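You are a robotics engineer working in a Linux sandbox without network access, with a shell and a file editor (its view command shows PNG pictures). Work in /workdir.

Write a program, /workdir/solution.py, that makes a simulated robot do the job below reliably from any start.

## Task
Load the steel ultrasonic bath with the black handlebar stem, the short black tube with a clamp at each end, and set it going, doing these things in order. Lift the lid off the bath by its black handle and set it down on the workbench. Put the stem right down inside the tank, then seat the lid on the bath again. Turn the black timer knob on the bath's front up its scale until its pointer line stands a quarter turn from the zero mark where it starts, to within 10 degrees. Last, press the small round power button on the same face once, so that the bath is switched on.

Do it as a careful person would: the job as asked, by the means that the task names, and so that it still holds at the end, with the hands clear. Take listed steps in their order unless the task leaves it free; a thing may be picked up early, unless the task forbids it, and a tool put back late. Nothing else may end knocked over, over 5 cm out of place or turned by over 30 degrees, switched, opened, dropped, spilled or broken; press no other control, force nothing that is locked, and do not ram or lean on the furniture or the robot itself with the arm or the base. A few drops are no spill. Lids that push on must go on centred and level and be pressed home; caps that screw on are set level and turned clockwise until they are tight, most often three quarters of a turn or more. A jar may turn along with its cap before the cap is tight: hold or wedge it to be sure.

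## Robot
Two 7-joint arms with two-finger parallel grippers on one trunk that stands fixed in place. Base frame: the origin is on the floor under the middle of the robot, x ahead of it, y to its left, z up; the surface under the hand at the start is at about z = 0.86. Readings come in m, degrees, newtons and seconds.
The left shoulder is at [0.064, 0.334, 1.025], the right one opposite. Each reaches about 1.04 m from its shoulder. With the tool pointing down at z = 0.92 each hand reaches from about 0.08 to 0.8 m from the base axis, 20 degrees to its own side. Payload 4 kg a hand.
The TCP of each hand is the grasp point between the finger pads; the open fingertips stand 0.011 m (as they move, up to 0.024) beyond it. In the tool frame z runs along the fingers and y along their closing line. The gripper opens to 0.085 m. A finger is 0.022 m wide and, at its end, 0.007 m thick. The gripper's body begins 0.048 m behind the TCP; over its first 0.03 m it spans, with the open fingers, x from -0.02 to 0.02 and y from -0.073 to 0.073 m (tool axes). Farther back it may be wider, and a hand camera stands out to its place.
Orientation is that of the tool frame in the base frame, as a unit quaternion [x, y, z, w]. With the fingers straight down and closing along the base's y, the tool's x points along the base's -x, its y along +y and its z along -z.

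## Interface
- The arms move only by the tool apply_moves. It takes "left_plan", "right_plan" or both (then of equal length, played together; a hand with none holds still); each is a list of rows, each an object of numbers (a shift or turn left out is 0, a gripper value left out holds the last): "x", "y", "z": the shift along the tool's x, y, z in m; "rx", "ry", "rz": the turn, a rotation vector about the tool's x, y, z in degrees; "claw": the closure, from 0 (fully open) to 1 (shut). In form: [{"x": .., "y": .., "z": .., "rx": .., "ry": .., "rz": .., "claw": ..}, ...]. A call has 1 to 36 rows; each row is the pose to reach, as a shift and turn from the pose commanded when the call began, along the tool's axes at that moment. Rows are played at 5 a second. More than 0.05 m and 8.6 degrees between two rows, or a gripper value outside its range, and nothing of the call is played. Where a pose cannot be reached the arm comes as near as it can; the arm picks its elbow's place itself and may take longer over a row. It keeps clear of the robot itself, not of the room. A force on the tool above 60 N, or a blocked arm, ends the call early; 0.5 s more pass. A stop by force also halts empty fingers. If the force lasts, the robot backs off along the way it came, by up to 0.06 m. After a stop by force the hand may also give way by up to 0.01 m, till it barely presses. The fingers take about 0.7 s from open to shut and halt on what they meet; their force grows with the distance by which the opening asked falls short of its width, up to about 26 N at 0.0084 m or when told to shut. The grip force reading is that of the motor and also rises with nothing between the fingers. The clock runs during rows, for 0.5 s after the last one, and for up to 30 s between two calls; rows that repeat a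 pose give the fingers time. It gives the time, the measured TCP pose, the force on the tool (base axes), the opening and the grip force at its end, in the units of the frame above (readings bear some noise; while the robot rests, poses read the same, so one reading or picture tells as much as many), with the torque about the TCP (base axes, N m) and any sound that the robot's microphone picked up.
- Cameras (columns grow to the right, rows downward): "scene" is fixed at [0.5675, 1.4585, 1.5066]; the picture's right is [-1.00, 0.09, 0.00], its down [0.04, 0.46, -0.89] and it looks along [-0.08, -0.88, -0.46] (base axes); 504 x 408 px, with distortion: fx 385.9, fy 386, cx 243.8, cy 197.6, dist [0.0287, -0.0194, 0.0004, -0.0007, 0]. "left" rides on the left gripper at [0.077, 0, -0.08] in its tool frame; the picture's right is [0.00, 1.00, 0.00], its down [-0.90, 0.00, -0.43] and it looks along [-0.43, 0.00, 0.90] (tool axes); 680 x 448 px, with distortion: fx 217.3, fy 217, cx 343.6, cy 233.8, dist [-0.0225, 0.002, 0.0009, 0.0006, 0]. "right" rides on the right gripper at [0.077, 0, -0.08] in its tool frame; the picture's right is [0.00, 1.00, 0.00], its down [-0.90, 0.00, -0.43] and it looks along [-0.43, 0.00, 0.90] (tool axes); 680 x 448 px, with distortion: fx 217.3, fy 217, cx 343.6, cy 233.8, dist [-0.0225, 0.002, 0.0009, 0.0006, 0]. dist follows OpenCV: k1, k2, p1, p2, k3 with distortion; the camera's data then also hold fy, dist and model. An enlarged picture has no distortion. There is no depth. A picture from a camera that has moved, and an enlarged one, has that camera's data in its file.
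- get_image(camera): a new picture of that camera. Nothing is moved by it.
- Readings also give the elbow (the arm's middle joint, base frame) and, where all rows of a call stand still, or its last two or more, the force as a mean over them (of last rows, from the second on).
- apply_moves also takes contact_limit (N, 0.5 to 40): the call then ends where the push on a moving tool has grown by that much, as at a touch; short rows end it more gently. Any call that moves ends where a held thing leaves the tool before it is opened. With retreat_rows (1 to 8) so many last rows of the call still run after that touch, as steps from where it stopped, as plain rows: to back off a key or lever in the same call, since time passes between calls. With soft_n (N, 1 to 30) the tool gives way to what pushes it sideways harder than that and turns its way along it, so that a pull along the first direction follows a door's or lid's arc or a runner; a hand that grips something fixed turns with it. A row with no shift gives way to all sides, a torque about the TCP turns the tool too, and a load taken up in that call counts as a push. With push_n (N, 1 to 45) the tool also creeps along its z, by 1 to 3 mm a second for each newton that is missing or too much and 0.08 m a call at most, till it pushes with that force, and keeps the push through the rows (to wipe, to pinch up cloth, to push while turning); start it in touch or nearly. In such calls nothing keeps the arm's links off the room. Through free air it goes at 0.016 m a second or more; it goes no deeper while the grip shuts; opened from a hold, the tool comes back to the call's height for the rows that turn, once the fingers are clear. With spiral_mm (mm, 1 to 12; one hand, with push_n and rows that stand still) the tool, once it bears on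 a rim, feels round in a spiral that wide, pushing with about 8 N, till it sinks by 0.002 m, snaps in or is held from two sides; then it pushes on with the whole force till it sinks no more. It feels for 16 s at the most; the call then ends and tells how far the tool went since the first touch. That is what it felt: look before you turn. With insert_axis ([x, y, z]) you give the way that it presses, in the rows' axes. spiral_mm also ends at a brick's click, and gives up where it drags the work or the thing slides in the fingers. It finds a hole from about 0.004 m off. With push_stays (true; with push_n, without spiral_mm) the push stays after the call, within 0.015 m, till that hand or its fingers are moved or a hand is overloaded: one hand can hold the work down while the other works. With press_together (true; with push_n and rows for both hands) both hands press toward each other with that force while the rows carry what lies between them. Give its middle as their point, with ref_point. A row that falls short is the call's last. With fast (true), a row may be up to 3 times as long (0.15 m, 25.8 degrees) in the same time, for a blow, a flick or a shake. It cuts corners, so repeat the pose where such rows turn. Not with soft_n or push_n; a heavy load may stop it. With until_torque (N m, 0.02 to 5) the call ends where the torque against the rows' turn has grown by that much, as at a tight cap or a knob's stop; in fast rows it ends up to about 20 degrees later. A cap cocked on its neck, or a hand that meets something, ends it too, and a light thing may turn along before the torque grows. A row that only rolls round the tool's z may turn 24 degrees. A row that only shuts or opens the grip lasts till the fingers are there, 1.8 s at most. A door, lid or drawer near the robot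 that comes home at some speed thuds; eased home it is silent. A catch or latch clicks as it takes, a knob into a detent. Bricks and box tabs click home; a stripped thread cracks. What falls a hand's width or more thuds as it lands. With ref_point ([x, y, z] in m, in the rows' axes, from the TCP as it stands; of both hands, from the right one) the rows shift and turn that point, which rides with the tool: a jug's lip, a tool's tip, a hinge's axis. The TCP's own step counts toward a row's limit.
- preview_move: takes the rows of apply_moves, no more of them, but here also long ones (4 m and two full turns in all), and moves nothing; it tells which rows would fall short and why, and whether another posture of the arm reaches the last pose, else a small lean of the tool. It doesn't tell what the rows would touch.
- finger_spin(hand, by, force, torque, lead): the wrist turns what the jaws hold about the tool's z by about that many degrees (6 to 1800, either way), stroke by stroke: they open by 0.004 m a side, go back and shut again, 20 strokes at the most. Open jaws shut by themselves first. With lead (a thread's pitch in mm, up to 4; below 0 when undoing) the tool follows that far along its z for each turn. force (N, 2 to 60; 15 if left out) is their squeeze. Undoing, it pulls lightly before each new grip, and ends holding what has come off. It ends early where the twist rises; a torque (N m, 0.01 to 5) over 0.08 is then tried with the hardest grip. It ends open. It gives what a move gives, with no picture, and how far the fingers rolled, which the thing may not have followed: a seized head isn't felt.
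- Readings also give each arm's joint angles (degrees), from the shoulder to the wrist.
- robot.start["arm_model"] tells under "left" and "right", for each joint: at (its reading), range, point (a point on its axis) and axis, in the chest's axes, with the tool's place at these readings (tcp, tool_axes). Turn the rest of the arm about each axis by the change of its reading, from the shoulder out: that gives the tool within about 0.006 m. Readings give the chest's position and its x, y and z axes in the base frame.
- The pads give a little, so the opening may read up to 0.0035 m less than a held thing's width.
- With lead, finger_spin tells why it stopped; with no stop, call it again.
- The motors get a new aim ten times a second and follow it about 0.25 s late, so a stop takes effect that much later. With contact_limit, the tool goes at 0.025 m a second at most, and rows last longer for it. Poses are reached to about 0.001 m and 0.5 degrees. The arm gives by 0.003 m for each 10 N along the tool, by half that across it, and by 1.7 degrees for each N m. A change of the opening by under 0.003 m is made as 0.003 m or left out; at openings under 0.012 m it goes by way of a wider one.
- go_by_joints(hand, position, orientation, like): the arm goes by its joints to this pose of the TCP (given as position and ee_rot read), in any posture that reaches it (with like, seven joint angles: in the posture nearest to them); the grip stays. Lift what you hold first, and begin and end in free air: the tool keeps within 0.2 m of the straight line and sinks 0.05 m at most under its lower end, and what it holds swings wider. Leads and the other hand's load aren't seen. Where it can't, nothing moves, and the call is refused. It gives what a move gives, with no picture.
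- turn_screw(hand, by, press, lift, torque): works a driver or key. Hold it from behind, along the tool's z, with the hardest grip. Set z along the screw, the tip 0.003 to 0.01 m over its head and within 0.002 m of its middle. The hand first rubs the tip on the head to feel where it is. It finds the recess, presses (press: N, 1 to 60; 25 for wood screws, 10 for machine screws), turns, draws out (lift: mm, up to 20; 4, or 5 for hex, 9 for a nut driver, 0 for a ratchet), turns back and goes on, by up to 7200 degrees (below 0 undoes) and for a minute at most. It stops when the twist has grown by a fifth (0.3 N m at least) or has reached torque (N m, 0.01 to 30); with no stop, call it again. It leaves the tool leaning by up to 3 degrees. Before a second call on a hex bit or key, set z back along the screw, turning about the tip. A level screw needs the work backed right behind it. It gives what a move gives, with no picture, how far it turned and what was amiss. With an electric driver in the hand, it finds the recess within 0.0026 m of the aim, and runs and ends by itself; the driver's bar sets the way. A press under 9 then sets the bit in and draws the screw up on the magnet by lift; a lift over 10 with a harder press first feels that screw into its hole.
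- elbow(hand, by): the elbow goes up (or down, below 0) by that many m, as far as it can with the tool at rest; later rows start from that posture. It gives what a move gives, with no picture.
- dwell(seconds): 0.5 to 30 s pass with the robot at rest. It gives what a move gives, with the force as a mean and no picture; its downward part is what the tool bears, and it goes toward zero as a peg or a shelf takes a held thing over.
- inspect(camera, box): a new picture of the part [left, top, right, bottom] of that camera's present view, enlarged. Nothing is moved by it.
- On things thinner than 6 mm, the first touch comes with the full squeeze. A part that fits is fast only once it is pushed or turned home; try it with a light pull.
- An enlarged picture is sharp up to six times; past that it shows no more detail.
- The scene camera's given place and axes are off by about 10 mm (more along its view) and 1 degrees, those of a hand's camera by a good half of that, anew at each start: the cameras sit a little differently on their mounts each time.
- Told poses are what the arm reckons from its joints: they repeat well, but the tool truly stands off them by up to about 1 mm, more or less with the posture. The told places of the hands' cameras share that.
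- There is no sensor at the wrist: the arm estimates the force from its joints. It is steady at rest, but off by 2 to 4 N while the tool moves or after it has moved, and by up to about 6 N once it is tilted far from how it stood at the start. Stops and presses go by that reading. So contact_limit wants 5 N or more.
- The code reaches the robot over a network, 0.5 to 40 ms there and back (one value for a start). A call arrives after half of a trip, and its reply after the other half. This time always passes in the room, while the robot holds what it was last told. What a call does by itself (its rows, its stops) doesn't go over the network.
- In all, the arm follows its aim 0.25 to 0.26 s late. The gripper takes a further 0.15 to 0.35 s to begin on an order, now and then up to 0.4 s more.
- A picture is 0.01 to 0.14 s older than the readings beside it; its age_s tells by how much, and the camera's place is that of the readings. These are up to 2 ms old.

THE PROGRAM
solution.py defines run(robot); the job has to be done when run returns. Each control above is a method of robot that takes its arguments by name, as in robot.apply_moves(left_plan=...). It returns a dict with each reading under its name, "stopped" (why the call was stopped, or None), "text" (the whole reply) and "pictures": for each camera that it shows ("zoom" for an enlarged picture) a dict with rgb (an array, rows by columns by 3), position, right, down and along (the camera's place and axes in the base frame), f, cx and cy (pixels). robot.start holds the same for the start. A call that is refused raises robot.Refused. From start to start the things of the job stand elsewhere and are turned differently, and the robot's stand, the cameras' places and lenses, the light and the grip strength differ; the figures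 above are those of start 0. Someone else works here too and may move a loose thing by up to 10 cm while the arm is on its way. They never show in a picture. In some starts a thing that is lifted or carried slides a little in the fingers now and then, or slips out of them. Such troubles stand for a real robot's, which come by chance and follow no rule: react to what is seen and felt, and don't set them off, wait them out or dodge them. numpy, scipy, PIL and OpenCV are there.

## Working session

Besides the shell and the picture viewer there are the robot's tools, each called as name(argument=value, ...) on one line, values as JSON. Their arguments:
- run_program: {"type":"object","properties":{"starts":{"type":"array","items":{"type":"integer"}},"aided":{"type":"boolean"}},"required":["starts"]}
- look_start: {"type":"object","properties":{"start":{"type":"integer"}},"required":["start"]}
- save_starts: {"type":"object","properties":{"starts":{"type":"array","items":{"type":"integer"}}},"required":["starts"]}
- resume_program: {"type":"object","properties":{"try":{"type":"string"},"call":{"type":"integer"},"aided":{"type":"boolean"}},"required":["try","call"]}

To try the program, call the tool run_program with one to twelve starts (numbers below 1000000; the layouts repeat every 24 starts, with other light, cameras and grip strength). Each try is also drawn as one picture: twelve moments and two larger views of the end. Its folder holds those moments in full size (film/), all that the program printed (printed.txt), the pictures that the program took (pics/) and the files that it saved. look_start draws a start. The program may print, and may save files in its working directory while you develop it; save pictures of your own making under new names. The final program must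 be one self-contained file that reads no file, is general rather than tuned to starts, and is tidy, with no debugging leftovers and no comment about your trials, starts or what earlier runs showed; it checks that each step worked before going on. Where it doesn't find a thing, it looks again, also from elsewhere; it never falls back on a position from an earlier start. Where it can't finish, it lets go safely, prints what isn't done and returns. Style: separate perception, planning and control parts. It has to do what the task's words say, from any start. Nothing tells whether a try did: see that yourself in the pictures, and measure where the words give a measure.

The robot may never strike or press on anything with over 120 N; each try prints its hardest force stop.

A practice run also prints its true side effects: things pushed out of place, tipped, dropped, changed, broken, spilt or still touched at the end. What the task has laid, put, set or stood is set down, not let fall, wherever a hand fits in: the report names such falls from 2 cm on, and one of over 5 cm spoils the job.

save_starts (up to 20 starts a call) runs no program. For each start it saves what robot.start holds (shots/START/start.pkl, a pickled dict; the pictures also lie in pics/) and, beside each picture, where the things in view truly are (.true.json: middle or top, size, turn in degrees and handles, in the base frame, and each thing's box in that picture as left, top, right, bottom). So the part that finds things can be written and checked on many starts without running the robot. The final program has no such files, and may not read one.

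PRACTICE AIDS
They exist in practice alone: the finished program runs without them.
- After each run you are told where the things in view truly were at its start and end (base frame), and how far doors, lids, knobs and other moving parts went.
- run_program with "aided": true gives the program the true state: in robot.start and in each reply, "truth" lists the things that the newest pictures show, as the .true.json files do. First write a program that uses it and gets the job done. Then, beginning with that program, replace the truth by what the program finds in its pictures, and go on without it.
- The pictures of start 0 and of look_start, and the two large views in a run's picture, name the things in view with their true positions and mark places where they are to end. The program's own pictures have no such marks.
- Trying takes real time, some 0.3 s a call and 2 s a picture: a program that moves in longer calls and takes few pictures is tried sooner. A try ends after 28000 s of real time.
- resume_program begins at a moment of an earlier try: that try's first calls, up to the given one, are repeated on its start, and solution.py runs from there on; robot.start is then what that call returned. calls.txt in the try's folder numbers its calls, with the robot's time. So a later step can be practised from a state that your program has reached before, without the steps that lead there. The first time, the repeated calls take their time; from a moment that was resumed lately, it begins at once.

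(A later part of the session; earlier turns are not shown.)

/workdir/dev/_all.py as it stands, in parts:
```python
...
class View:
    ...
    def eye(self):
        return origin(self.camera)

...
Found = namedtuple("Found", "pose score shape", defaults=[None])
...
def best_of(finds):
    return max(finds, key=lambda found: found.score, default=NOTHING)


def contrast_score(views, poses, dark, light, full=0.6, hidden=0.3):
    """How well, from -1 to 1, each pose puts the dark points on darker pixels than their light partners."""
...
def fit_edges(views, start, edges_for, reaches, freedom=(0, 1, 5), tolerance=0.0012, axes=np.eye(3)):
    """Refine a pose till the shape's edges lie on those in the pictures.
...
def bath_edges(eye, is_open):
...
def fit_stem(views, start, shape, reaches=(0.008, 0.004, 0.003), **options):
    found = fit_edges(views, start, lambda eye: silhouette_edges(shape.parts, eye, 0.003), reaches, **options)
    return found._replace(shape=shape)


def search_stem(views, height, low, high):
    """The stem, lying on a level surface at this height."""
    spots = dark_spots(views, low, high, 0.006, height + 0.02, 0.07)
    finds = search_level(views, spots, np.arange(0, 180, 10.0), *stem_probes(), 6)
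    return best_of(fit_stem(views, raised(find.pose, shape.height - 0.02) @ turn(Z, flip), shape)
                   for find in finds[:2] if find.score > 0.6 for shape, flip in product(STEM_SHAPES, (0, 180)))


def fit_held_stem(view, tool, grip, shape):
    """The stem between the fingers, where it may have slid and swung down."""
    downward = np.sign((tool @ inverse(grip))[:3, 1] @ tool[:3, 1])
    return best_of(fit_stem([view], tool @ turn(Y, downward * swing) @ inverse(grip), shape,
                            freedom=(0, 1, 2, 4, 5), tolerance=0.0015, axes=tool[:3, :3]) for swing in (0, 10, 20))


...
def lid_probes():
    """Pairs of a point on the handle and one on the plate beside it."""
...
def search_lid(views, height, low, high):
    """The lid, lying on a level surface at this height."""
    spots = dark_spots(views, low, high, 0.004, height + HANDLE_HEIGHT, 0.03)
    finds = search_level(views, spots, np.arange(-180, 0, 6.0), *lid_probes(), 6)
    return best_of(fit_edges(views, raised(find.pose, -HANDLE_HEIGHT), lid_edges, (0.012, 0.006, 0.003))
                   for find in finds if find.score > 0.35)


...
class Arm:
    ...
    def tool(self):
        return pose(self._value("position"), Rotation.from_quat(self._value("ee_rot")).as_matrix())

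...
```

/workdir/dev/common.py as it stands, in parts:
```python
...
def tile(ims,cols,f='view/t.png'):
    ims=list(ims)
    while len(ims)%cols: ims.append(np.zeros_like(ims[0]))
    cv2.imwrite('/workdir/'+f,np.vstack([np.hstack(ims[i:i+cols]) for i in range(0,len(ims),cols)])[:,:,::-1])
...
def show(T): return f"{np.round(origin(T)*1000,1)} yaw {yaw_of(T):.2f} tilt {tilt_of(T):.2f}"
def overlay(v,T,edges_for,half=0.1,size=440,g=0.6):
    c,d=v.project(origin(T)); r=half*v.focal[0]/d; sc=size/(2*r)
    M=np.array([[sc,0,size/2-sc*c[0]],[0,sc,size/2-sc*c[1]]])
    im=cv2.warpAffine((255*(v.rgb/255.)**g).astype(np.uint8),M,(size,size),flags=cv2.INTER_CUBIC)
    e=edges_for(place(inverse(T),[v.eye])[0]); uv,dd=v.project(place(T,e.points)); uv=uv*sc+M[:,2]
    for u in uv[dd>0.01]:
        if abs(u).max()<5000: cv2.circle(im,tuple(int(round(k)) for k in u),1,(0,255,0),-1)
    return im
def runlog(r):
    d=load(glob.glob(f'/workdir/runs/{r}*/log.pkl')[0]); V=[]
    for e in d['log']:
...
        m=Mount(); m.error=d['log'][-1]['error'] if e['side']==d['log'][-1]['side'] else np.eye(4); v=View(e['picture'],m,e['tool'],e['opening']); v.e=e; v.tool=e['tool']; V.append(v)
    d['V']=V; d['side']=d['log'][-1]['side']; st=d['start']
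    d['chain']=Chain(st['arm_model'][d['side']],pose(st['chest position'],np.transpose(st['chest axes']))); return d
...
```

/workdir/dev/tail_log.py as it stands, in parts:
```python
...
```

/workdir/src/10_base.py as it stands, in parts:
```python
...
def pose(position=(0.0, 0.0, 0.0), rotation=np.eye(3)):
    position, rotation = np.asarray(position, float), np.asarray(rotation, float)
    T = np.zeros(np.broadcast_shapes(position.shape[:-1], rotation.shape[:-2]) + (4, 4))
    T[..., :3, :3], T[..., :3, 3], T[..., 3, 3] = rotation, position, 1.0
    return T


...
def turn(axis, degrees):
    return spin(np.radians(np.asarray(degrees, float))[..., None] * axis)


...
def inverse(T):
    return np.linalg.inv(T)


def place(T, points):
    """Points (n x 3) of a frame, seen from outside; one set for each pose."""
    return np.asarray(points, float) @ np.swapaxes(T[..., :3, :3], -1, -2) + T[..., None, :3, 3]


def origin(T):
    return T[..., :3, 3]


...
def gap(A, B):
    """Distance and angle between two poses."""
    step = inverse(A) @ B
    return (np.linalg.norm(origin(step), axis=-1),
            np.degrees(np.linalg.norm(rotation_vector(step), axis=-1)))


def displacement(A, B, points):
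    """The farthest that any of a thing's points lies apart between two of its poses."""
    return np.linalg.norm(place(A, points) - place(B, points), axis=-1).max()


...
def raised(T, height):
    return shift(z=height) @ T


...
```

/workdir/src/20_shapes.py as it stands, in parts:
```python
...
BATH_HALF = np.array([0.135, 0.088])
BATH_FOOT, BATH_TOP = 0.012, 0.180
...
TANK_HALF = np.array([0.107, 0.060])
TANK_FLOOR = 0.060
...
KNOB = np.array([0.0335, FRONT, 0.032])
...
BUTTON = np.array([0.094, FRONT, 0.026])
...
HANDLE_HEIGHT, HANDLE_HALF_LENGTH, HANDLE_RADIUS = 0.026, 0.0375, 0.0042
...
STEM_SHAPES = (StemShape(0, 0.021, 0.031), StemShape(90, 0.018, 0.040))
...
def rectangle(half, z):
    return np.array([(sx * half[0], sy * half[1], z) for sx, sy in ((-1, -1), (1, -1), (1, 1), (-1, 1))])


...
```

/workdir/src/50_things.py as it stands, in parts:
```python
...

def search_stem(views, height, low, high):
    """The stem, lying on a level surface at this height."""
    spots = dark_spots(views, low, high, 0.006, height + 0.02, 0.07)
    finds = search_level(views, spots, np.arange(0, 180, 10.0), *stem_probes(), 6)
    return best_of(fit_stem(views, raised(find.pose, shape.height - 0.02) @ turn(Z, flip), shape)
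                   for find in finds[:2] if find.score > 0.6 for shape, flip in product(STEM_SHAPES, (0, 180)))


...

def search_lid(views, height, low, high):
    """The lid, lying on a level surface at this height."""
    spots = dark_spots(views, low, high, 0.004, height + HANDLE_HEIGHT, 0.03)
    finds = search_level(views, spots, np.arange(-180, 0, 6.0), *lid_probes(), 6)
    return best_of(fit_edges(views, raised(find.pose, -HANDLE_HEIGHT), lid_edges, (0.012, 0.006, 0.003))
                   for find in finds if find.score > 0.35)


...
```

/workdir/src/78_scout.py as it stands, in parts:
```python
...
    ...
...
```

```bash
            waypoints = [chain.within_reach(world.at_travel_height(near)), near, on]
            points = place(densify(waypoints, 0.015), hand_points(opening, 0.008))
            clearance = min(world.clutter(points).min() - world.CLUTTER_DOUBT, 0.015,
                            housing_distance(place(inverse(world.bath), points)).min(),
                            lid_distance(place(inverse(world.lid), points)).min())
            near_robot = shortfall(points[..., 0].min(), 0.12)
            if clearance > -0.005:
                merit = 1500 * clearance - 0.25 * abs(pitch - 22) - 200 * near_robot + 200 * opening
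                ways.append(Way(waypoints, merit, (grip, opening)))
    return ways


class TankPlanner:
    """Plans how the held stem goes down into the tank. Its poses are those of the stem in the bath's frame."""

    def __init__(self, chain, world, grip):
        self.chain, self.world, self.grip = chain, world, grip
        self.points = world.stem.shape.points
        hand = hand_points(world.stem.shape.width + RELEASE_PLAY, 0.008)
        self.hand = place(grip, hand[hand[:, 2] > -0.18])

    def misses(self, T, hand_margin, stem_margin):
        """How far the hand and the stem are from keeping clear of the tank's walls, and the arm within reach."""
        off_floor = np.maximum(place(T, self.points), (-1, -1, TANK_FLOOR + 0.03))
        return np.r_[shortfall(housing_distance(place(T, self.hand)), hand_margin),
                     shortfall(housing_distance(off_floor), stem_margin),
                     4 * shortfall(-self.chain.stretch(self.world.bath @ T @ self.grip), 0.004)]

    def lowest(self, direction):
        """One end on the tank's floor, and the held end as deep as the hand can go."""
        def stem_at(values):
            x, y, yaw, slant, roll = values
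            T = shift(x, y) @ spin(10 * roll * X) @ turn(Z, direction) @ spin(10 * yaw * Z) @ spin(10 * slant * Y)
            return raised(T, TANK_FLOOR - place(T, self.points)[:, 2].min())

        def misses(values):
            T = stem_at(values)
            return np.r_[self.misses(T, 0.0045, 0.008), 0.08 * (T[2, 3] - TANK_FLOOR), 0.03 * values]

        return stem_at(settle(misses, np.array([0, 0, 0, 0.07, 0.02])))

    def next_above(self, T, margin):
        def stem_at(values):
            return pose(origin(T) + (*values[:2], 0.015)) @ spin(10 * values[2:]) @ pose(rotation=T[:3, :3])

        def misses(values):
            return np.r_[self.misses(stem_at(values), margin, margin + 0.003), 0.3 * values]

        return stem_at(settle(misses, np.zeros(5)))

    def ways(self):
        """Ways of the tool from over the bath down to where the stem is let go."""
        ways = []
        for direction in (0, 180):
            stems = [self.lowest(direction)]
            while place(stems[-1], self.points)[:, 2].min() < BATH_TOP + 0.025:
                stems.append(self.next_above(stems[-1], min(0.0045 + 0.002 * len(stems), 0.016)))
            if not any(self.misses(T, 0.002, 0.002)[:-1].any() for T in densify(stems, 0.004, 2.0)):
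                waypoints = self.world.bath @ np.array(stems[::-1]) @ self.grip
                gate = self.chain.within_reach(self.world.at_travel_height(raised(waypoints[0], 0.03)))
                ways.append(Way([gate, *waypoints], -500 * stems[0][2, 3], None))
        return ways


'''+s[b:]
open(f,'w').write(s)

# ---- arm
f='src/70_arm.py'
sub(f,'''        self.reading = self.robot.apply_moves(**self._plan(steps, opening), **options)
        return self.reading["stopped"]''','''        try:
            self.reading = self.robot.apply_moves(**self._plan(steps, opening), **options)
        except self.robot.Refused as refusal:
            raise Trouble(f"a move was refused ({refusal})") from refusal
        return self.reading["stopped"]''')
sub(f,'''        reply = self.robot.preview_move(**self._plan(inverse(self.tool) @ np.array(waypoints)))
        if "every row is in reach" not in reply["text"]: print("PREVIEW", reply["text"])
        return "every row is in reach" in reply["text"]
''','''        reply = self.robot.preview_move(**self._plan(inverse(self.tool) @ np.array(waypoints)))
        return "every row is in reach" in reply["text"]
''')
sub(f,'''    def can_follow(self''','''    def travel_high(self, goal):
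        """Travel to a pose high over the bench. Tells whether the arm got there."""
        postures = self.chain.postures_for([goal], self.joints, lambda points: points[..., 2] - BENCH_HEIGHT - 0.2)
        return any(self.travel(goal, posture) for posture, _ in postures[:3])

    def can_follow(self''')
EOF
cat > src/75_hand.py <<'EOF'
class Hand:
    """The working arm among the things on the bench. It keeps in mind how to get out again."""

    def __init__(self, arm, world):
        self.arm, self.world = arm, world
        self.way_out = []  # poses that lead back out of a tight place
        self.way_back = None  # leads to where the held thing was taken from; its detail is the opening that lets go
        self.lost_at = None  # where a thing has slipped out of the fingers

    def withdraw(self):
        """Back out the way the hand came, and up to travelling height."""
        if len(self.way_out):
            self.arm.go(*self._rest_of(self.way_out), step=0.015, angle=4.0)
        self.way_out = []
        high = self.arm.chain.within_reach(self.world.at_travel_height(self.arm.tool))
        if gap(self.arm.tool, high)[0] > 0.02:
            self.arm.go(high)

    def _rest_of(self, waypoints):
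        """The waypoints that still lie ahead of the tool."""
        legs = [gap(self.arm.tool, densify(leg, 0.002))[0].min() for leg in zip(waypoints[:-1], waypoints[1:])]
        return waypoints[1 + np.argmin(legs):]

    def begin(self, ways, purpose):
        """Travel to the beginning of the best way that the arm can follow."""
        self.withdraw()
        for way, posture in choose(self.arm.chain, self.world, self.arm.joints, ways):
            if self.arm.travel(way.waypoints[0], posture) and self.arm.can_follow(way.waypoints[1:]):
                return way
        raise Trouble(f"the arm has no way to {purpose}")

    def feel_along(self, waypoints, near_enough, step=0.004, limit=8):
        """Follow the waypoints gently. Tells whether a touch near their end stopped the tool."""
        waypoints = [self.arm.tool, *waypoints]
        for _ in range(3):
            stop = self.arm.move(*self._rest_of(waypoints), step=step, angle=2.0, contact_limit=limit)
            if self.has_lost_its_load():
                raise Trouble("the held thing has slipped out")
            if not stop or gap(self.arm.tool, waypoints[-1])[0] < near_enough:
                return bool(stop)
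        raise Trouble("something is in the way")

    def close_in(self, goal):
        """The last stretch towards a grip."""
        if self.feel_along([goal], 0.004):
            self.arm.go(backed(self.arm.tool, 0.0015))

    def take(self, near, on, widths, clear):
        """Grip a thing at the pose on. From the pose clear it could be lowered to its place again."""
        opening = self.arm.opening
        self.arm.go_exactly(pose((origin(near) - origin(on)) * 0.4) @ on)
        self.way_out = [on, near]
        self.close_in(on)
        try:
            self.arm.pinch(*widths)
        except Trouble:
            self.arm.set_opening(opening)
            raise
        gate = self.arm.chain.within_reach(self.world.at_travel_height(clear))
        self.way_out, self.way_back = [on, clear], Way([gate, clear, on], 0, opening)

    def has_lost_its_load(self):
        return self.way_back is not None and self.arm.opening < 0.003

    def let_go(self, opening):
        self.way_back = None
        self.arm.set_opening(opening)

    def set_down(self, goal):
        """Lower what is held till it bears, let go and back off."""
        self.feel_along([raised(goal, -0.006)], 0.012, step=0.0015, limit=6)
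        self.let_go(self.way_back.detail)
        self.way_out = [self.arm.tool, backed(self.arm.tool, 0.05)]

    def recover(self):
        """Lay back what is held and get clear."""
        if self.has_lost_its_load():
            self.way_back, self.lost_at = None, origin(self.arm.tool)
        if self.way_back is not None:
            _, clear, on = self.begin([self.way_back], "lay the thing back").waypoints
            self.arm.go(clear)
            self.arm.move(on, step=0.004, contact_limit=10)
            self.let_go(self.way_back.detail)
            self.way_out = [self.arm.tool, backed(self.arm.tool, 0.05)]
        self.withdraw()

    def give_up(self):
        """With no way left: set what is held on what lies under it, and rise."""
        if self.way_back is not None and not self.has_lost_its_load():
            self.arm.move(raised(self.arm.tool, self.world.bench - self.arm.tool[2, 3]), step=0.004, contact_limit=8)
            self.let_go(self.way_back.detail)
        self.way_out, self.way_back = [], None
        self.arm.move(raised(self.arm.tool, 0.1), step=0.004, contact_limit=15)


EOF
cat > src/78_scout.py <<'EOF'
# =============================================================================
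# Looking about
# =============================================================================

def first_sight_of_bath(arms):
    def best_in(views):
        return best_of(search_bath([view], BENCH_HEIGHT, (0.35, -0.9), (1.0, 0.9)) for view in views)

    found = best_in(arm.look() for arm in arms)
    for aside, arm in product((0.3, 0.55, 0.15), arms):
        side = np.sign(arm.chain.shoulder[1])
        lookout = shift(0.35, side * aside, BENCH_HEIGHT + 0.36) @ tool_attitude(0, 40, side * 150)
        if found.score <= 0.84 and arm.travel_high(lookout):
            found = best_in([arm.look()])
    if found.score <= 0.84:
        raise Trouble("the bath is nowhere to be seen")
    return found.pose


def locate_bath(views, bench, roughly):
    knob = place(roughly, [KNOB])[0]
    found = search_bath(views, bench, knob[:2] - 0.18, knob[:2] + 0.18)
    found = fit_edges(views, found.pose, lambda eye: bath_edges(eye, False), (0.008, 0.004, 0.002))
    if found.score < 0.45:
        raise Trouble("the bath is not where it seemed to be")
    return found.pose


def survey(arms, aside):
    """Choose the working arm, tune its camera and map the bench, from stations shifted aside by this much."""
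    bath = first_sight_of_bath(arms)
    arm, idle = sorted(arms, key=lambda arm: np.linalg.norm(arm.chain.shoulder - origin(bath)))
    side = np.sign(idle.chain.shoulder[1])
    idle.travel_high(shift(0.3, side * 0.52, BENCH_HEIGHT + 0.36) @ tool_attitude(0, 0, -side * 60))
    stations = survey_stations(arm.chain, BENCH_HEIGHT, place(bath, [KNOB])[0] + aside * Y)
    views = [arm.look() for station in stations if arm.travel_high(station)]
    bench = calibrate(arm.mount, views)
    bath = locate_bath(views, bench, bath)
    room = Room(bench, (0.12, bath[1, 3] - 0.45), (1.0, bath[1, 3] + 0.7))
    for view in views:
        room.add(view)
    world = World(room, bath)
    stem = search_stem(views, bench, room.low, room.high)
    if stem.score > 0.55:
        world.note_stem(stem)
    return Scout(Hand(arm, world), Lens(views[-1], arm.tool))


class Scout:
    """Takes the hand's camera to where it sees what the job has to know."""

    def __init__(self, hand, lens):
        self.hand, self.arm, self.world, self.lens = hand, hand.arm, hand.world, lens

    def views(self, eyes, targets, count):
        """Pictures of the targets, each from another of the eyes, of which the first are the better."""
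        eyes = list(eyes)
        for _ in range(count):
            ways = ways_to_view(self.arm.chain, self.world, self.lens, self.arm.tool, eyes, targets)
            way = next((way for way in ways if displacement(way.waypoints[-1], self.arm.tool, 0.1 * np.eye(3)) < 0.004), None)
            if way is None or self.arm.opening < FULL_OPENING - 0.003:
                self.hand.withdraw()
                self.arm.set_opening(FULL_OPENING)
                try:
                    way = self.hand.begin(ways, "look")
                except Trouble:
                    return
                self.arm.go(*way.waypoints[1:])
            del eyes[way.detail]
            yield self.arm.look()

    def views_over(self, spot, count):
        """Pictures of a spot from straight above, or as nearly so as the arm can."""
        homeward = unit((self.arm.chain.shoulder - spot) * (1, 1, 0))
        eyes = [(*(spot + aside * homeward)[:2], self.world.bench + height)
                for aside, height in ((0.02, 0.36), (0.07, 0.38), (-0.06, 0.4), (0.14, 0.38), (0.22, 0.42))]
        return self.views(np.array(eyes), circle(spot, X, Y, 0.08, 8), count)

    def search_about(self, last_seen):
        """Pictures, each with the corners of the part to search: where a thing was last, then all over the bench."""
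        likely = [spot for spot in (self.hand.lost_at, last_seen) if spot is not None]
        self.hand.lost_at = None
        elsewhere = [np.array([x, self.world.bath[1, 3] + aside, self.world.bench])
                     for aside, x in product((0.25, 0.0, 0.48, -0.24), (0.36, 0.58, 0.8))]
        if likely:
            elsewhere.sort(key=lambda spot: np.linalg.norm(spot - likely[0]))
        for spot, count in [(spot, 2) for spot in likely] + [(spot, 1) for spot in elsewhere]:
            spot = np.array([*spot[:2], min(spot[2], self.world.bench + BATH_TOP)])
            for view in self.views_over(spot, count):
                yield view, spot[:2] - 0.25, spot[:2] + 0.25

    def find_bath(self):
        world = self.world
        self.hand.withdraw()
        self.arm.set_opening(FULL_OPENING)
        stations = survey_stations(self.arm.chain, world.bench, place(world.bath, [KNOB])[0])
        views = [self.arm.look() for station in stations[:3] + stations[5:] if self.arm.travel_high(station)]
        world.bath = locate_bath(views, world.bench, world.bath)

    def check_open_bath(self, view):
        bath = self.world.bath
        found = fit_edges([view], bath, lambda eye: bath_edges(eye, True), (0.008, 0.004, 0.002))
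        if found.score < 0.35 or displacement(found.pose, bath, rectangle(TANK_HALF, 0.0)) > 0.0045:
            raise BathMoved("the tank is not where it was")

    def find_lid(self):
        world = self.world
        for view, low, high in self.search_about(origin(world.lid)):
            found = best_of(search_lid([view], world.bench + height, low, high) for height in (0.0, BATH_TOP))
            if found.score > 0.45:
                world.lid = fit_edges([view], found.pose, handle_edges, (0.004, 0.002)).pose
                return world.lid
        raise Trouble("the lid is nowhere to be seen")

    def find_stem(self):
        world = self.world
        tank = place(world.bath, rectangle(BATH_HALF, 0.0))[:, :2]
        for view, low, high in self.search_about(None if world.stem is None else origin(world.stem.pose)):
            finds = [search_stem([view], world.bench, low, high)]
            if np.all((low < tank.mean(0)) & (tank.mean(0) < high)):
                sunk = search_stem([view], world.bench + TANK_FLOOR, tank.min(0), tank.max(0))
                finds += [sunk] if sunk.score and lies_in_tank(sunk, world.bath) else []
                finds += [search_stem([view], world.bench + BATH_TOP, tank.min(0), tank.max(0))]
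            found = best_of(finds)
            if found.score > 0.62:
                world.note_stem(found)
                if lies_in_tank(found, world.bath):
                    self.check_open_bath(view)
                return world.stem
        raise Trouble("the stem is nowhere to be seen")

    def watch(self, name, expected, fit):
        """The pose of a thing close before the fingers, once two pictures agree that it lies still."""
        for look in range(5):
            found = fit(self.arm.look(), expected)
            if found.score < 0.55:
                break
            if look and gap(found.pose, expected)[0] < 0.001:
                return found.pose
            expected = found.pose
            self.arm.wait(0.8)
        raise Trouble(f"the {name} is no longer where it was")

    def watch_lid(self):
        self.world.lid = self.watch("lid", self.world.lid, lambda view, T: fit_edges(
            [view], T, handle_edges, (0.008, 0.004, 0.002), (0, 1), 0.0015))

    def watch_stem(self):
        expected, shape = self.world.stem
        self.world.stem = Stem(self.watch("stem", expected, lambda view, T: fit_stem(
            [view], T, shape, tolerance=0.0015)), shape)

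    def grip_on_stem(self, view, grip):
        """The tool in the held stem's frame: the given grip, unless the picture shows that the stem has slid."""
        shape = self.world.stem.shape
        found = fit_held_stem(view, self.arm.tool, grip, shape)
        if found.score < 0.55:
            raise Trouble("the stem does not sit well in the fingers")
        if displacement(found.pose, self.arm.tool @ inverse(grip), shape.points) < 0.006:
            return grip
        return inverse(found.pose) @ self.arm.tool

    def read_panel(self):
        """The angle of the knob's pointer, and whether the display is lit."""
        bath = self.world.bath
        eyes = place(bath, [(x, FRONT - out, height) for out, height in ((0.15, 0.15), (0.17, 0.22), (0.2, 0.31))
                            for x in (0.03, 0.1, -0.05)])
        panel = place(bath, on_front(DISPLAY[0] - 0.008, BUTTON[0] + 0.012, 0.005, 0.06))
        for view in self.views(eyes, np.vstack([panel, place(bath, [KNOB])]), 3):
            close = self.arm.look_closer(view, panel)
            found = fit_edges([close], bath, lambda eye: bath_edges(eye, False), (0.006, 0.002, 0.001), (0, 1))
            angle = pointer_angle(close, found.pose)
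            if found.score > 0.55 and gap(found.pose, bath)[0] < 0.005 and angle is not None:
                return angle, display_is_lit(close, found.pose)
        raise BathMoved("the bath's panel cannot be read")


EOF
cat > src/80_job.py <<'EOF'
# =============================================================================
# The job
# =============================================================================

class Job:
    """The steps of the job: for each a look that tells whether it is done, and an act that does it."""

    TRIES = 6
    QUARTER_TURN = 90.0

    def __init__(self, scout):
        self.scout, self.hand, self.arm, self.world = scout, scout.hand, scout.arm, scout.world
        self.pointer = None
        self.presses = 0

    def steps(self):
        return ((self.lid_is_off, self.take_off_lid), (self.stem_is_in, self.load_stem),
                (self.lid_is_seated, self.seat_lid), (self.timer_is_set, self.turn_knob),
                (self.bath_is_on, self.press_button))

    def achieve(self, is_done, act):
        """Look and act by turns till the look shows that the step is done. Tells whether it came to that."""
        bath_moved = False
        for tries_left in range(self.TRIES, -1, -1):
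            try:
                if bath_moved:
                    self.scout.find_bath()
                    bath_moved = False
                if is_done():
                    return True
                if tries_left:
                    act()
            except Trouble as trouble:
                print(f"Trouble: {trouble}.")
                bath_moved = bath_moved or isinstance(trouble, BathMoved)
                self.get_clear()
        return False

    def get_clear(self):
        for _ in range(3):
            try:
                return self.hand.recover()
            except Trouble as trouble:
                print(f"Trouble in getting clear: {trouble}.")
        return self.hand.give_up()

    # ------------------------------------------------------------------------- the lid

    def lid_is_off(self):
        return self.scout.find_lid()[2, 3] < self.world.bench + 0.01

    def take_off_lid(self):
        self.carry_lid(parking_places(self.world))

    def nearest_seat(self):
        seat = self.world.seat
        return seat @ turn(Z, 180 * round(wrap(yaw_of(self.world.lid) - yaw_of(seat)) / 180))

    def lid_is_seated(self):
        return displacement(self.scout.find_lid(), self.nearest_seat(), rectangle(LID_HALF, 0.0)) < 0.006

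    def seat_lid(self):
        if self.world.lid[2, 3] > self.world.bench + 0.01:
            self.scout.find_bath()
        self.carry_lid([self.nearest_seat()])

    def carry_lid(self, targets):
        arm, hand, world = self.arm, self.hand, self.world
        hand.withdraw()
        arm.set_opening(HANDLE_OPENING)
        way = hand.begin(ways_for_lid(arm.chain, world, world.lid, targets), "carry the lid")
        arm.go(way.waypoints[1])
        self.scout.watch_lid()
        _, near, on, lifted, over, close, down, _ = lid_waypoints(arm.chain, world, world.lid, *way.detail)
        hand.take(near, on, (0.004, 0.012), lifted)
        arm.go(raised(arm.tool, 0.012), lifted, step=0.01)
        hand.way_out = [down, over]
        arm.go(over, step=0.02, angle=4.0)
        target = way.detail[1]
        try:
            arm.go(raised(down, min(0.06, over[2, 3] - down[2, 3])), step=0.02)
            hand.feel_along([close], 0.0, step=0.005)
            arm.go_exactly(close)
            hand.set_down(down)
        except Trouble:
            world.blocked.append(origin(target))
            raise
        world.lid = target

    # ------------------------------------------------------------------------- the stem

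    def stem_is_in(self):
        return lies_in_tank(self.scout.find_stem(), self.world.bath)

    def load_stem(self):
        arm, hand, world = self.arm, self.hand, self.world
        grip = self.pick_up_stem()
        for _ in range(3):
            way = hand.begin(TankPlanner(arm.chain, world, grip).ways(), "the tank")
            arm.go_exactly(way.waypoints[1])
            view = arm.look()
            self.scout.check_open_bath(view)
            planned, grip = grip, self.scout.grip_on_stem(view, grip)
            if grip is planned:
                break
        else:
            raise Trouble("the stem keeps sliding in the fingers")
        hand.way_out = way.waypoints[:0:-1]
        hand.feel_along([*way.waypoints[2:], raised(way.waypoints[-1], -0.002)], 0.012)
        hand.let_go(world.stem.shape.width + RELEASE_PLAY)
        arm.wait()
        world.stem = world.stem._replace(pose=raised(world.bath, TANK_FLOOR))

    def pick_up_stem(self):
        """Lift the stem a little. Gives the tool in the stem's frame."""
        arm, hand, world = self.arm, self.hand, self.world
        way = hand.begin(ways_to_stem(arm.chain, world, world.stem), "the stem")
        grip, opening = way.detail
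        arm.set_opening(opening)
        arm.go(way.waypoints[1])
        self.scout.watch_stem()
        on, width = world.stem.pose @ grip, world.stem.shape.width
        near = pose(origin(way.waypoints[1]) - origin(way.waypoints[2])) @ on
        hand.take(near, on, (width - 0.005, width + 0.005), raised(on, 0.12))
        arm.go(raised(on, 0.07), step=0.012)
        return self.scout.grip_on_stem(arm.look(), grip)

    # ------------------------------------------------------------------------- the knob and the button

    def timer_is_set(self):
        self.pointer, _ = self.scout.read_panel()
        return abs(self.pointer - self.QUARTER_TURN) < 5

    def turn_knob(self):
        arm, hand, world = self.arm, self.hand, self.world
        angle = self.QUARTER_TURN - self.pointer
        hand.withdraw()
        arm.set_opening(KNOB_OPENING)
        way = hand.begin(ways_to_knob(arm.chain, world, np.clip(angle, -45, 45)), "the knob")
        grip, begin, end = way.detail
        strokes = int(np.ceil((abs(angle) - 2) / abs(end - begin)))
        swing = on_knob(world.bath, grip, begin + np.linspace(0, angle / strokes, 8))
        hand.way_out = way.waypoints[3:0:-1]
        arm.go_exactly(*way.waypoints[1:3], step=0.015)
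        hand.close_in(swing[0])
        for _ in range(strokes):
            try:
                arm.pinch(0.015, 0.028)
                arm.go(*swing[1:], angle=3.0)
            finally:
                arm.set_opening(KNOB_OPENING)
            arm.go_exactly(*swing[-2::-1])

    def bath_is_on(self):
        return self.scout.read_panel()[1]

    def press_button(self):
        """One press. After one that did not take, the next goes a little deeper and harder."""
        arm, hand, world = self.arm, self.hand, self.world
        hand.withdraw()
        arm.set_opening(0.0)
        way = hand.begin(ways_to_button(arm.chain, world), "the button")
        inward, more = world.bath[:3, 1], min(self.presses, 2)
        ready = pose(-0.007 * inward) @ way.waypoints[-1]
        hand.way_out = way.waypoints[:0:-1]
        arm.go_exactly(*way.waypoints[1:3], ready, step=0.015)
        depth = 0.016 + 0.002 * more
        depths = np.r_[np.linspace(0, depth, 17)[1:], depth - 0.005, depth - 0.01, depth - 0.015]
        self.presses += 1
        arm.play(inverse(arm.tool) @ pose(depths[:, None] * inward) @ ready, contact_limit=7 + 2 * more, retreat_rows=3)


STEP_NAMES = ("taking the lid off", "putting the stem into the tank", "seating the lid", "setting the timer",
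              "switching the bath on")


def begin_job(robot):
    arms = [Arm(robot, side) for side in ("left", "right")]
    for aside in (0.0, 0.07, -0.07):
        try:
            return Job(survey(arms, aside))
        except Trouble as trouble:
            print(f"Trouble: {trouble}.")
    return None


def run(robot):
    job, done = begin_job(robot), 0
    if job is not None:
        for is_done, act in job.steps():
            if not job.achieve(is_done, act):
                break
            done += 1
        job.get_clear()
    print(f"Not done: {', '.join(STEP_NAMES[done:])}." if STEP_NAMES[done:] else "The job is done.")
EOF
cat > dev/tail_log.py <<'EOF'


# ---- development only
import pickle as _pk, time as _time, sys as _sys
_LOG, _STEP, _JOB, _LINES = [], ["survey"], [], []
_print = print
def _note(*a):
    _LINES.append(' '.join(str(x) for x in a))
def print(*a):
    _note('PRINT', *a); _print(_STEP[0], *(str(x)[:110] for x in a))
def _sh(T): return f"{np.round(origin(T)*1000,1)} y{yaw_of(T):.1f} t{tilt_of(T):.1f}"
_view_of = Arm.view_of
def _logged(self, picture):
    p = dict(picture); p['rgb'] = cv2.imencode('.png', np.ascontiguousarray(p['rgb']), [cv2.IMWRITE_PNG_COMPRESSION, 1])[1]
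    _LOG.append(dict(picture=p, tool=self.tool, opening=min(self.opening, FULL_OPENING), side=self.side,
                     error=self.mount.error.copy(), time=self.reading["time_s"], joints=self.joints, step=_STEP[0]))
    _note(f"  picture {len(_LOG)-1} t={self.reading['time_s']} by {_sys._getframe(2).f_code.co_name}")
    return _view_of(self, picture)
Arm.view_of = _logged
def _wrap(name):
    f = getattr(Job, name)
    def g(self, *a, **k):
        _STEP[0] = name; _JOB[:] = [self]; _note('STEP', name, self.arm.reading['time_s'], 'calls', _CALLS[0])
        r = f(self, *a, **k); _note('  ->', r); return r
    g.__name__ = name
    setattr(Job, name, g)
for _n in ("lid_is_off", "take_off_lid", "stem_is_in", "load_stem", "lid_is_seated", "seat_lid", "timer_is_set", "turn_knob", "bath_is_on", "press_button"):
    _wrap(_n)
_DEPTH = [0]
def _spy(name, start=None):
    f = globals()[name]
    def g(*a, **k):
        _DEPTH[0] += 1
        try: r = f(*a, **k)
        finally: _DEPTH[0] -= 1
        if _DEPTH[0] == 0:
            if isinstance(r, Found):
                extra = '' if start is None else 'moved ' + _sh(inverse(a[start]) @ r.pose)
                if name == 'fit_held_stem': extra = 'moved ' + _sh(a[2] @ inverse(a[1]) @ r.pose)
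                _note(f"    {name} {r.score:.2f} {_sh(r.pose)} {'' if r.shape is None else r.shape.width} {extra}")
            else: _note(f"    {name} {r}")
        return r
    globals()[name] = g
for _n, _s in (("fit_edges", 1), ("fit_stem", 1), ("fit_held_stem", None), ("search_stem", None), ("search_lid", None), ("search_bath", None), ("pointer_angle", None), ("display_is_lit", None), ("calibrate", None)):
    _spy(_n, _s)
_begin = Hand.begin
def _b(self, ways, purpose):
    w = _begin(self, ways, purpose); _note(f"    way to {purpose}: {len(ways)} ways, merit {w.merit:.1f}, end {_sh(w.waypoints[-1])}", np.round(np.degrees(self.arm.joints)), w.detail[1:] if purpose in ('the knob', 'the stem') else ''); return w
Hand.begin = _b
_pinch = Arm.pinch
def _p(self, *a):
    try: _pinch(self, *a)
    finally: _note('    pinch', self.opening, self.force)
Arm.pinch = _p
_feel = Hand.feel_along
def _f(self, w, *a, **k):
    try: return _feel(self, w, *a, **k)
    finally: _note('    felt: left', np.round(1000 * (origin(w[-1]) - origin(self.arm.tool)), 1), self.arm.force)
Hand.feel_along = _f
_CALLS = [0]
class _Spy:
    def __init__(self, robot): self._r = robot
    def __getattr__(self, n):
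        f = getattr(self._r, n)
        if n in ('start', 'Refused') or not callable(f): return f
        def g(**k):
            _CALLS[0] += 1
            try: r = f(**k)
            except self._r.Refused as e: _note(f'    refused {n}', str(e)[:150]); raise
            if r.get('stopped'): _note(f'    stop (call {_CALLS[0]})', r['stopped'][:150])
            if r.get('heard'): _note(f'    heard (call {_CALLS[0]})', r['heard'])
            if n == 'preview_move' and 'every row is in reach' not in r['text']: _note('    preview', r['text'][:200].replace('\n', ' '))
            return r
        return g
_run = run
def run(robot):
    np.set_printoptions(precision=4, suppress=True, linewidth=200)
    t0 = _time.time()
    try:
        _run(_Spy(robot))
    finally:
        w = _JOB[0].world if _JOB else None
        _note('real', round(_time.time() - t0), 'cpu', round(_time.process_time()))
        start = {k: v for k, v in robot.start.items() if k != "pictures"}
        open('notes.txt', 'w').write('\n'.join(_LINES) + '\n')
        _pk.dump(dict(log=_LOG, start=start, bath=w and w.bath, bench=w and w.bench, lid=w and w.lid, stem=w and w.stem and (w.stem.pose, STEM_SHAPES.index(w.stem.shape))), open("log.pkl", "wb"))
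EOF
python - <<'EOF'
s=open('/workdir/dev/common.py').read()
s=s.replace("    for e in d['log']:\n","    for e in d['log']:\n        if e['picture']['rgb'].ndim<3: e['picture']['rgb']=cv2.imdecode(e['picture']['rgb'],1)\n")
open('/workdir/dev/common.py','w').write(s)
s=open('/workdir/dev/tail_resume.py').read()
a=s.index("    job = Job(robot)"); b=s.index("def true(")
s=s[:a]+'''    side = d['log'][-1]['side']; arm = Arm(robot, side); arm.mount.error = d['log'][-1]['error']
    S = [e for e in d['log'] if e['step'] == 'survey' and e['side'] == side][-8:]
    for e in S:
        if e['picture']['rgb'].ndim < 3: e['picture']['rgb'] = cv2.imdecode(e['picture']['rgb'], 1)
    views = [View(e['picture'], arm.mount, e['tool'], e['opening']) for e in S]
    room = Room(d['bench'], (0.12, d['bath'][1, 3] - 0.45), (1.0, d['bath'][1, 3] + 0.7))
    for v in views: room.add(v)
    world = World(room, d['bath']); world.lid = d['lid']
    stem = search_stem(views, d['bench'], room.low, room.high)
    if stem.score > 0.55: world.note_stem(stem)
    return Job(Scout(Hand(arm, world), Lens(views[-1], S[-1]['tool']))), d
'''+s[b:]
open('/workdir/dev/tail_resume.py','w').write(s)
EOF
cd dev && cat > t_ptr.py <<'EOF'
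from common import *
d=runlog('013'); V=d['V']; ims=[]
for i in (24,25,26,27,28,29):
    v=V[i]; f=fit_edges([v], d['bath'], lambda eye: bath_edges(eye, False), (0.006, 0.002, 0.001),(0,1)); t=time.time()
    print(i,f.score, show(inverse(d['bath'])@f.pose), pointer_angle(v,f.pose), display_is_lit(v,f.pose), time.time()-t)
for i,v in enumerate(V[:24]):
    print(i,v.e['step'],v.e['time'],v.e['opening'])
EOF
python t_ptr.py; python -m pyflakes _all.py 2>/dev/null | head
```

```text
24 0.6612903225806451 [-1.5  0.4  0. ] yaw -0.00 tilt 0.00 0.24367076761311068 False 0.49424123764038086
25 0.7777777777777778 [-1.5  0.8  0. ] yaw -0.00 tilt 0.00 0.16192963164593266 False 0.076812744140625
26 0.6951871657754011 [-1.3  0.6  0. ] yaw -0.00 tilt 0.00 94.05455465909279 False 0.08607625961303711
27 0.7407407407407407 [-1.6  0.9  0. ] yaw -0.00 tilt 0.00 89.901967497751 False 0.0720682144165039
28 0.6141304347826086 [-2.1  0.7  0. ] yaw -0.00 tilt 0.00 83.61035042938283 True 0.06951117515563965
29 0.7037037037037037 [-2.  1.  0.] yaw -0.00 tilt 0.00 89.38765329251186 True 0.0677492618560791
0 survey 0.0 0.085
1 survey 0.0 0.085
2 survey 12.9 0.085
3 survey 15.9 0.085
4 survey 18.3 0.085
5 survey 20.6 0.085
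6 survey 23.5 0.085
7 survey 26.5 0.085
8 survey 29.3 0.085
9 survey 33.0 0.085
10 take_off_lid 52.3 0.0244
11 take_off_lid 53.8 0.0244
12 take_off_lid 81.3 0.0848
13 load_stem 88.8 0.085
14 load_stem 95.8 0.0848
15 load_stem 106.2 0.056
16 load_stem 107.7 0.056
17 load_stem 114.0 0.0312
18 load_stem 124.2 0.0312
19 load_stem 146.4 0.085
20 seat_lid 151.4 0.085
21 seat_lid 160.4 0.0236
22 seat_lid 161.8 0.0236
23 seat_lid 188.4 0.085
```

```bash
cd /workdir && python - <<'EOF'
f='src/78_scout.py'; s=open(f).read()
s=s.replace("(0.006, 0.002, 0.001), (0, 1))\n            angle","(0.006, 0.002, 0.001))\n            angle")
s=s.replace("if found.score > 0.55 and gap(found.pose, bath)[0] < 0.005 and angle is not None:","if found.score > 0.6 and displacement(found.pose, bath, [KNOB, BUTTON]) < 0.005 and angle is not None:")
open(f,'w').write(s)
EOF
cd dev && cat > t_p2.py <<'EOF'
from common import *
d=runlog('013'); V=d['V']; B=d['bath']; z=d['bench']
for i in (13,18,19):
    f=fit_edges([V[i]], B, lambda eye: bath_edges(eye, True), (0.008, 0.004, 0.002)); print('bath',i,f.score,show(inverse(B)@f.pose))
for i,T,h in ((14,d['stem'],0),(15,d['stem'],0),(19,B,TANK_FLOOR),(19,B,BATH_TOP),(19,B,0),(13,B,TANK_FLOOR),(13,B,BATH_TOP),(13,B,0)):
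    t=time.time(); f=search_stem([V[i]],z+h,origin(T)[:2]-0.2,origin(T)[:2]+0.2); print('stem',i,h,f.score,show(f.pose),f.shape and f.shape.width,round(time.time()-t,2))
    if f.score>0.6: print('    ',[round(fit_stem([V[i]],raised(f.pose,s.height-f.shape.height)@turn(Z,k),s).score,2) for s in STEM_SHAPES for k in (0,180)])
for i in (17,18):
    v=V[i]
    grip=inverse(d['stem'])@raised(V[17].tool,-0.07)
    t=time.time(); f=fit_held_stem(v,v.tool,grip,STEM_SHAPES[0]); print('held',f.score,show(grip@inverse(v.tool)@f.pose),displacement(f.pose,v.tool@inverse(grip),STEM_SHAPES[0].points),time.time()-t)
for i in (12,20,23):
    for h in (0,BATH_TOP):
        t=time.time(); c=V[i].eye[:2]; f=search_lid([V[i]],z+h,c-0.25,c+0.25); print('lid',i,h,f.score,show(f.pose),round(time.time()-t,2))
EOF
python t_p2.py
```

```text
bath 13 0.974025974025974 [-0.5 -0.5  0. ] yaw -0.42 tilt 0.00
bath 18 0.8116883116883117 [-0.4  0.4  0. ] yaw -0.45 tilt 0.00
bath 19 0.9580838323353293 [-0.6 -0.3  0. ] yaw -0.44 tilt 0.00
stem 14 0 0.8461538461538461 [317.8 -28.1 881. ] yaw -110.88 tilt 0.00 0.031 1.6
     [0.83, 0.51, 0.6, 0.51]
stem 15 0 0.8043478260869565 [318.5 -26.8 881. ] yaw -110.36 tilt 0.00 0.031 1.6
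     [0.83, 0.52, 0.66, 0.51]
stem 19 0.06 0.7894736842105263 [ 661.5 -288.3  941. ] yaw -84.59 tilt 0.00 0.031 1.61
     [0.77, 0.57, 0.63, 0.55]
stem 19 0.18 0.4537037037037037 [ 859.6 -218.4 1061. ] yaw -158.53 tilt 0.00 0.031 1.54
stem 19 0 0.6620689655172414 [ 669.2 -303.2  878. ] yaw -83.40 tilt 0.00 0.04 1.47
     [0.51, 0.53, 0.67, 0.56]
stem 13 0.06 0.48031496062992124 [ 602.5 -207.8  941. ] yaw -94.33 tilt 0.00 0.031 1.74
stem 13 0.18 0.4 [ 803.5 -177.6 1061. ] yaw 84.30 tilt 0.00 0.031 1.53
stem 13 0 0.48412698412698413 [ 593.4 -182.   881. ] yaw -89.51 tilt 0.00 0.031 1.55
held 0.9863013698630136 [ 1.9 -1.7  1.6] yaw -0.44 tilt 2.11 0.0055149065269071915 0.5952777862548828
held 0.8933333333333333 [ 2.1 -1.3 -0.1] yaw 0.14 tilt 0.36 0.0027010881471784464 0.5900492668151855
lid 12 0 0.8839285714285714 [535.6  -8.4 860. ] yaw -16.94 tilt 0.00 1.1
lid 12 0.18 0.4233128834355828 [ 530.7  -58.6 1040. ] yaw -16.67 tilt 0.00 1.07
lid 20 0 0.90625 [535.6  -8.2 860. ] yaw -16.92 tilt 0.00 1.05
lid 20 0.18 0.44642857142857145 [ 528.5  -57.4 1040. ] yaw -16.63 tilt 0.00 1.1
lid 23 0 0.472636815920398 [ 891.6 -290.   860. ] yaw -179.14 tilt 0.00 1.03
lid 23 0.18 0.6157894736842106 [ 667.5 -295.3 1040. ] yaw -91.86 tilt 0.00 1.01
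```

```bash
cd /workdir && python - <<'EOF'
def sub(f, a, b):
    s=open(f).read(); assert s.count(a)==1,(f,a,s.count(a)); open(f,'w').write(s.replace(a,b))
f='src/50_things.py'
sub(f,'''# =============================================================================
# Perception: the stem
''','''class Surface:
    """Where a loose thing can lie: the bench round the bath, the tank's floor or the bath's top."""

    def __init__(self, bath, height):
        self.bath, self.height, self.z = bath, height, bath[2, 3] + height

    def dark_spots(self, views, low, high, cell, above, span):
        spots = dark_spots(views, low, high, cell, self.z + above, span)
        half = TANK_HALF if self.height == TANK_FLOOR else BATH_HALF
        over_bath = np.all(np.abs(place(inverse(self.bath), spots)[:, :2]) < half, axis=1)
        return spots[over_bath == (self.height > 0)]


# =============================================================================
# Perception: the stem
''')
sub(f,'''def search_stem(views, height, low, high):
    """The stem, lying on a level surface at this height."""
    spots = dark_spots(views, low, high, 0.006, height + 0.02, 0.07)''','''def search_stem(views, surface, low, high):
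    """The stem, lying on the surface between two corners."""
    spots = surface.dark_spots(views, low, high, 0.006, 0.02, 0.07)''')
sub(f,'''def search_lid(views, height, low, high):
    """The lid, lying on a level surface at this height."""
    spots = dark_spots(views, low, high, 0.004, height + HANDLE_HEIGHT, 0.03)''','''def fit_lid(views, start):
    """The plate's outline and the handle both have to match; the handle tells the pose."""
    whole = fit_edges(views, start, lid_edges, (0.012, 0.006, 0.003))
    handle = fit_edges(views, whole.pose, handle_edges, (0.004, 0.002))
    return Found(handle.pose, (whole.score + handle.score) / 2)


def search_lid(views, surface, low, high):
    """The lid, lying on the surface between two corners."""
    spots = surface.dark_spots(views, low, high, 0.004, HANDLE_HEIGHT, 0.03)''')
sub(f,'''    return best_of(fit_edges(views, raised(find.pose, -HANDLE_HEIGHT), lid_edges, (0.012, 0.006, 0.003))
                   for find in finds if find.score > 0.35)''','''    return best_of(fit_lid(views, raised(find.pose, -HANDLE_HEIGHT)) for find in finds if find.score > 0.35)''')
f='src/78_scout.py'
sub(f,"search_stem(views, bench, room.low, room.high)","search_stem(views, Surface(bath, 0.0), room.low, room.high)")
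sub(f,'''            found = best_of(search_lid([view], world.bench + height, low, high) for height in (0.0, BATH_TOP))
            if found.score > 0.45:
                world.lid = fit_edges([view], found.pose, handle_edges, (0.004, 0.002)).pose
''','''            found = best_of(search_lid([view], Surface(world.bath, height), low, high) for height in (0.0, BATH_TOP))
            if found.score > 0.6:
                world.lid = found.pose
''')
s=open(f).read(); a=s.index("        tank = place(world.bath, rectangle(BATH_HALF"); b=s.index("            if found.score > 0.62:")
s=s[:a]+'''        for view, low, high in self.search_about(None if world.stem is None else origin(world.stem.pose)):
            found = best_of(search_stem([view], Surface(world.bath, height), low, high)
                            for height in (0.0, TANK_FLOOR, BATH_TOP))
'''+s[b:]; open(f,'w').write(s)
sub('dev/tail_resume.py',"search_stem(views, d['bench'],","search_stem(views, Surface(d['bath'], 0.0),")
EOF
cd dev && cat > t_p2.py <<'EOF'
from common import *
d=runlog(sys.argv[1]); V=d['V']; B=d['bath']; z=d['bench']
for i in eval(sys.argv[2]):
    out=[]; c=V[i].eye[:2]; t=time.time()
    for h in (0,TANK_FLOOR,BATH_TOP):
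        f=search_stem([V[i]],Surface(B,h),c-0.25,c+0.25); out.append(f"{f.score:.2f}")
    out.append('| lid')
    for h in (0,BATH_TOP):
        f=search_lid([V[i]],Surface(B,h),c-0.25,c+0.25); out.append(f"{f.score:.2f} ({fit_edges([V[i]],f.pose,handle_edges,(0.002,)).score:.2f})")
    print(i,V[i].e['step'],*out,round(time.time()-t,1))
EOF
python t_p2.py 013 'list(range(2,10))+[12,13,14,19,20,23]'; python t_p2.py 010 'range(10,22)'
```

```text
2 survey 0.56 0.00 0.00 | lid 0.44 (0.43) 0.00 (0.00) 4.3
3 survey 0.32 0.00 0.00 | lid 0.52 (0.70) 0.00 (0.00) 3.8
4 survey 0.92 0.00 0.00 | lid 0.41 (0.51) 0.00 (0.00) 2.2
5 survey 0.89 0.00 0.00 | lid 0.63 (0.78) 0.00 (0.00) 2.1
6 survey 0.69 0.00 0.00 | lid 0.37 (0.46) 0.00 (0.00) 2.5
7 survey 0.47 0.00 0.00 | lid 0.67 (0.90) 0.70 (0.83) 3.8
8 survey 0.49 0.00 0.30 | lid 0.65 (0.84) 0.85 (0.92) 5.5
9 survey 0.55 0.00 0.00 | lid 0.41 (0.46) 0.29 (0.37) 3.4
12 take_off_lid 0.75 0.00 0.00 | lid 0.85 (0.84) 0.00 (0.00) 2.7
13 load_stem 0.39 0.50 0.41 | lid 0.60 (0.72) 0.62 (0.79) 6.8
14 load_stem 0.85 0.00 0.00 | lid 0.60 (0.76) 0.00 (0.00) 3.0
19 load_stem 0.45 0.80 0.32 | lid 0.58 (0.74) 0.49 (0.49) 6.5
20 seat_lid 0.53 0.00 0.00 | lid 0.89 (0.88) 0.00 (0.00) 3.2
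23 seat_lid 0.00 0.38 0.00 | lid 0.67 (0.89) 0.75 (0.89) 3.7
10 take_off_lid 0.37 0.00 0.32 | lid 0.43 (0.59) 0.81 (0.99) 3.6
11 take_off_lid 0.35 0.00 0.35 | lid 0.46 (0.63) 0.84 (0.99) 3.5
12 take_off_lid 0.38 0.00 0.00 | lid 0.78 (0.88) 0.00 (0.00) 2.7
13 load_stem 0.52 0.56 0.40 | lid 0.72 (0.95) 0.58 (0.60) 7.1
14 load_stem 0.77 0.00 0.00 | lid 0.60 (0.83) 0.00 (0.00) 3.6
15 load_stem 0.76 0.00 0.00 | lid 0.55 (0.84) 0.00 (0.30) 2.9
16 load_stem 0.76 0.00 0.00 | lid 0.60 (0.79) 0.00 (0.25) 2.3
17 load_stem 0.46 0.00 0.00 | lid 0.57 (0.78) 0.00 (0.21) 2.4
18 load_stem 0.00 0.42 0.46 | lid 0.83 (0.91) 0.47 (0.51) 5.1
19 load_stem 0.44 0.57 0.37 | lid 0.58 (0.71) 0.61 (0.68) 6.9
20 seat_lid 0.00 0.00 0.00 | lid 0.87 (0.97) 0.00 (0.00) 1.3
21 seat_lid 0.28 0.00 0.00 | lid 0.92 (0.99) 0.00 (0.00) 1.7
```

```bash
cd /workdir/dev && cat > t_p3.py <<'EOF'
from common import *
ims=[]
for r,L in (('013',[(23,0),(23,BATH_TOP),(7,0),(5,0),(13,BATH_TOP),(12,0)]),('010',[(13,0),(19,BATH_TOP),(12,0)])):
    d=runlog(r); V=d['V']; B=d['bath']
    for i,h in L:
        c=V[i].eye[:2]; f=search_lid([V[i]],Surface(B,h),c-0.25,c+0.25)
        im=overlay(V[i],f.pose,lid_edges,0.17); dark,light=lid_probes()
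        cs=contrast_score([V[i]],raised(f.pose,HANDLE_HEIGHT)[None],dark,light,full=1.0)[0]
        cv2.putText(im,f"{r} {i} {h} {f.score:.2f} c{cs:.2f}",(5,18),0,0.6,(255,255,0),2); ims.append(im)
tile(ims,3)
EOF
python t_p3.py
```

```text
(no output)
```

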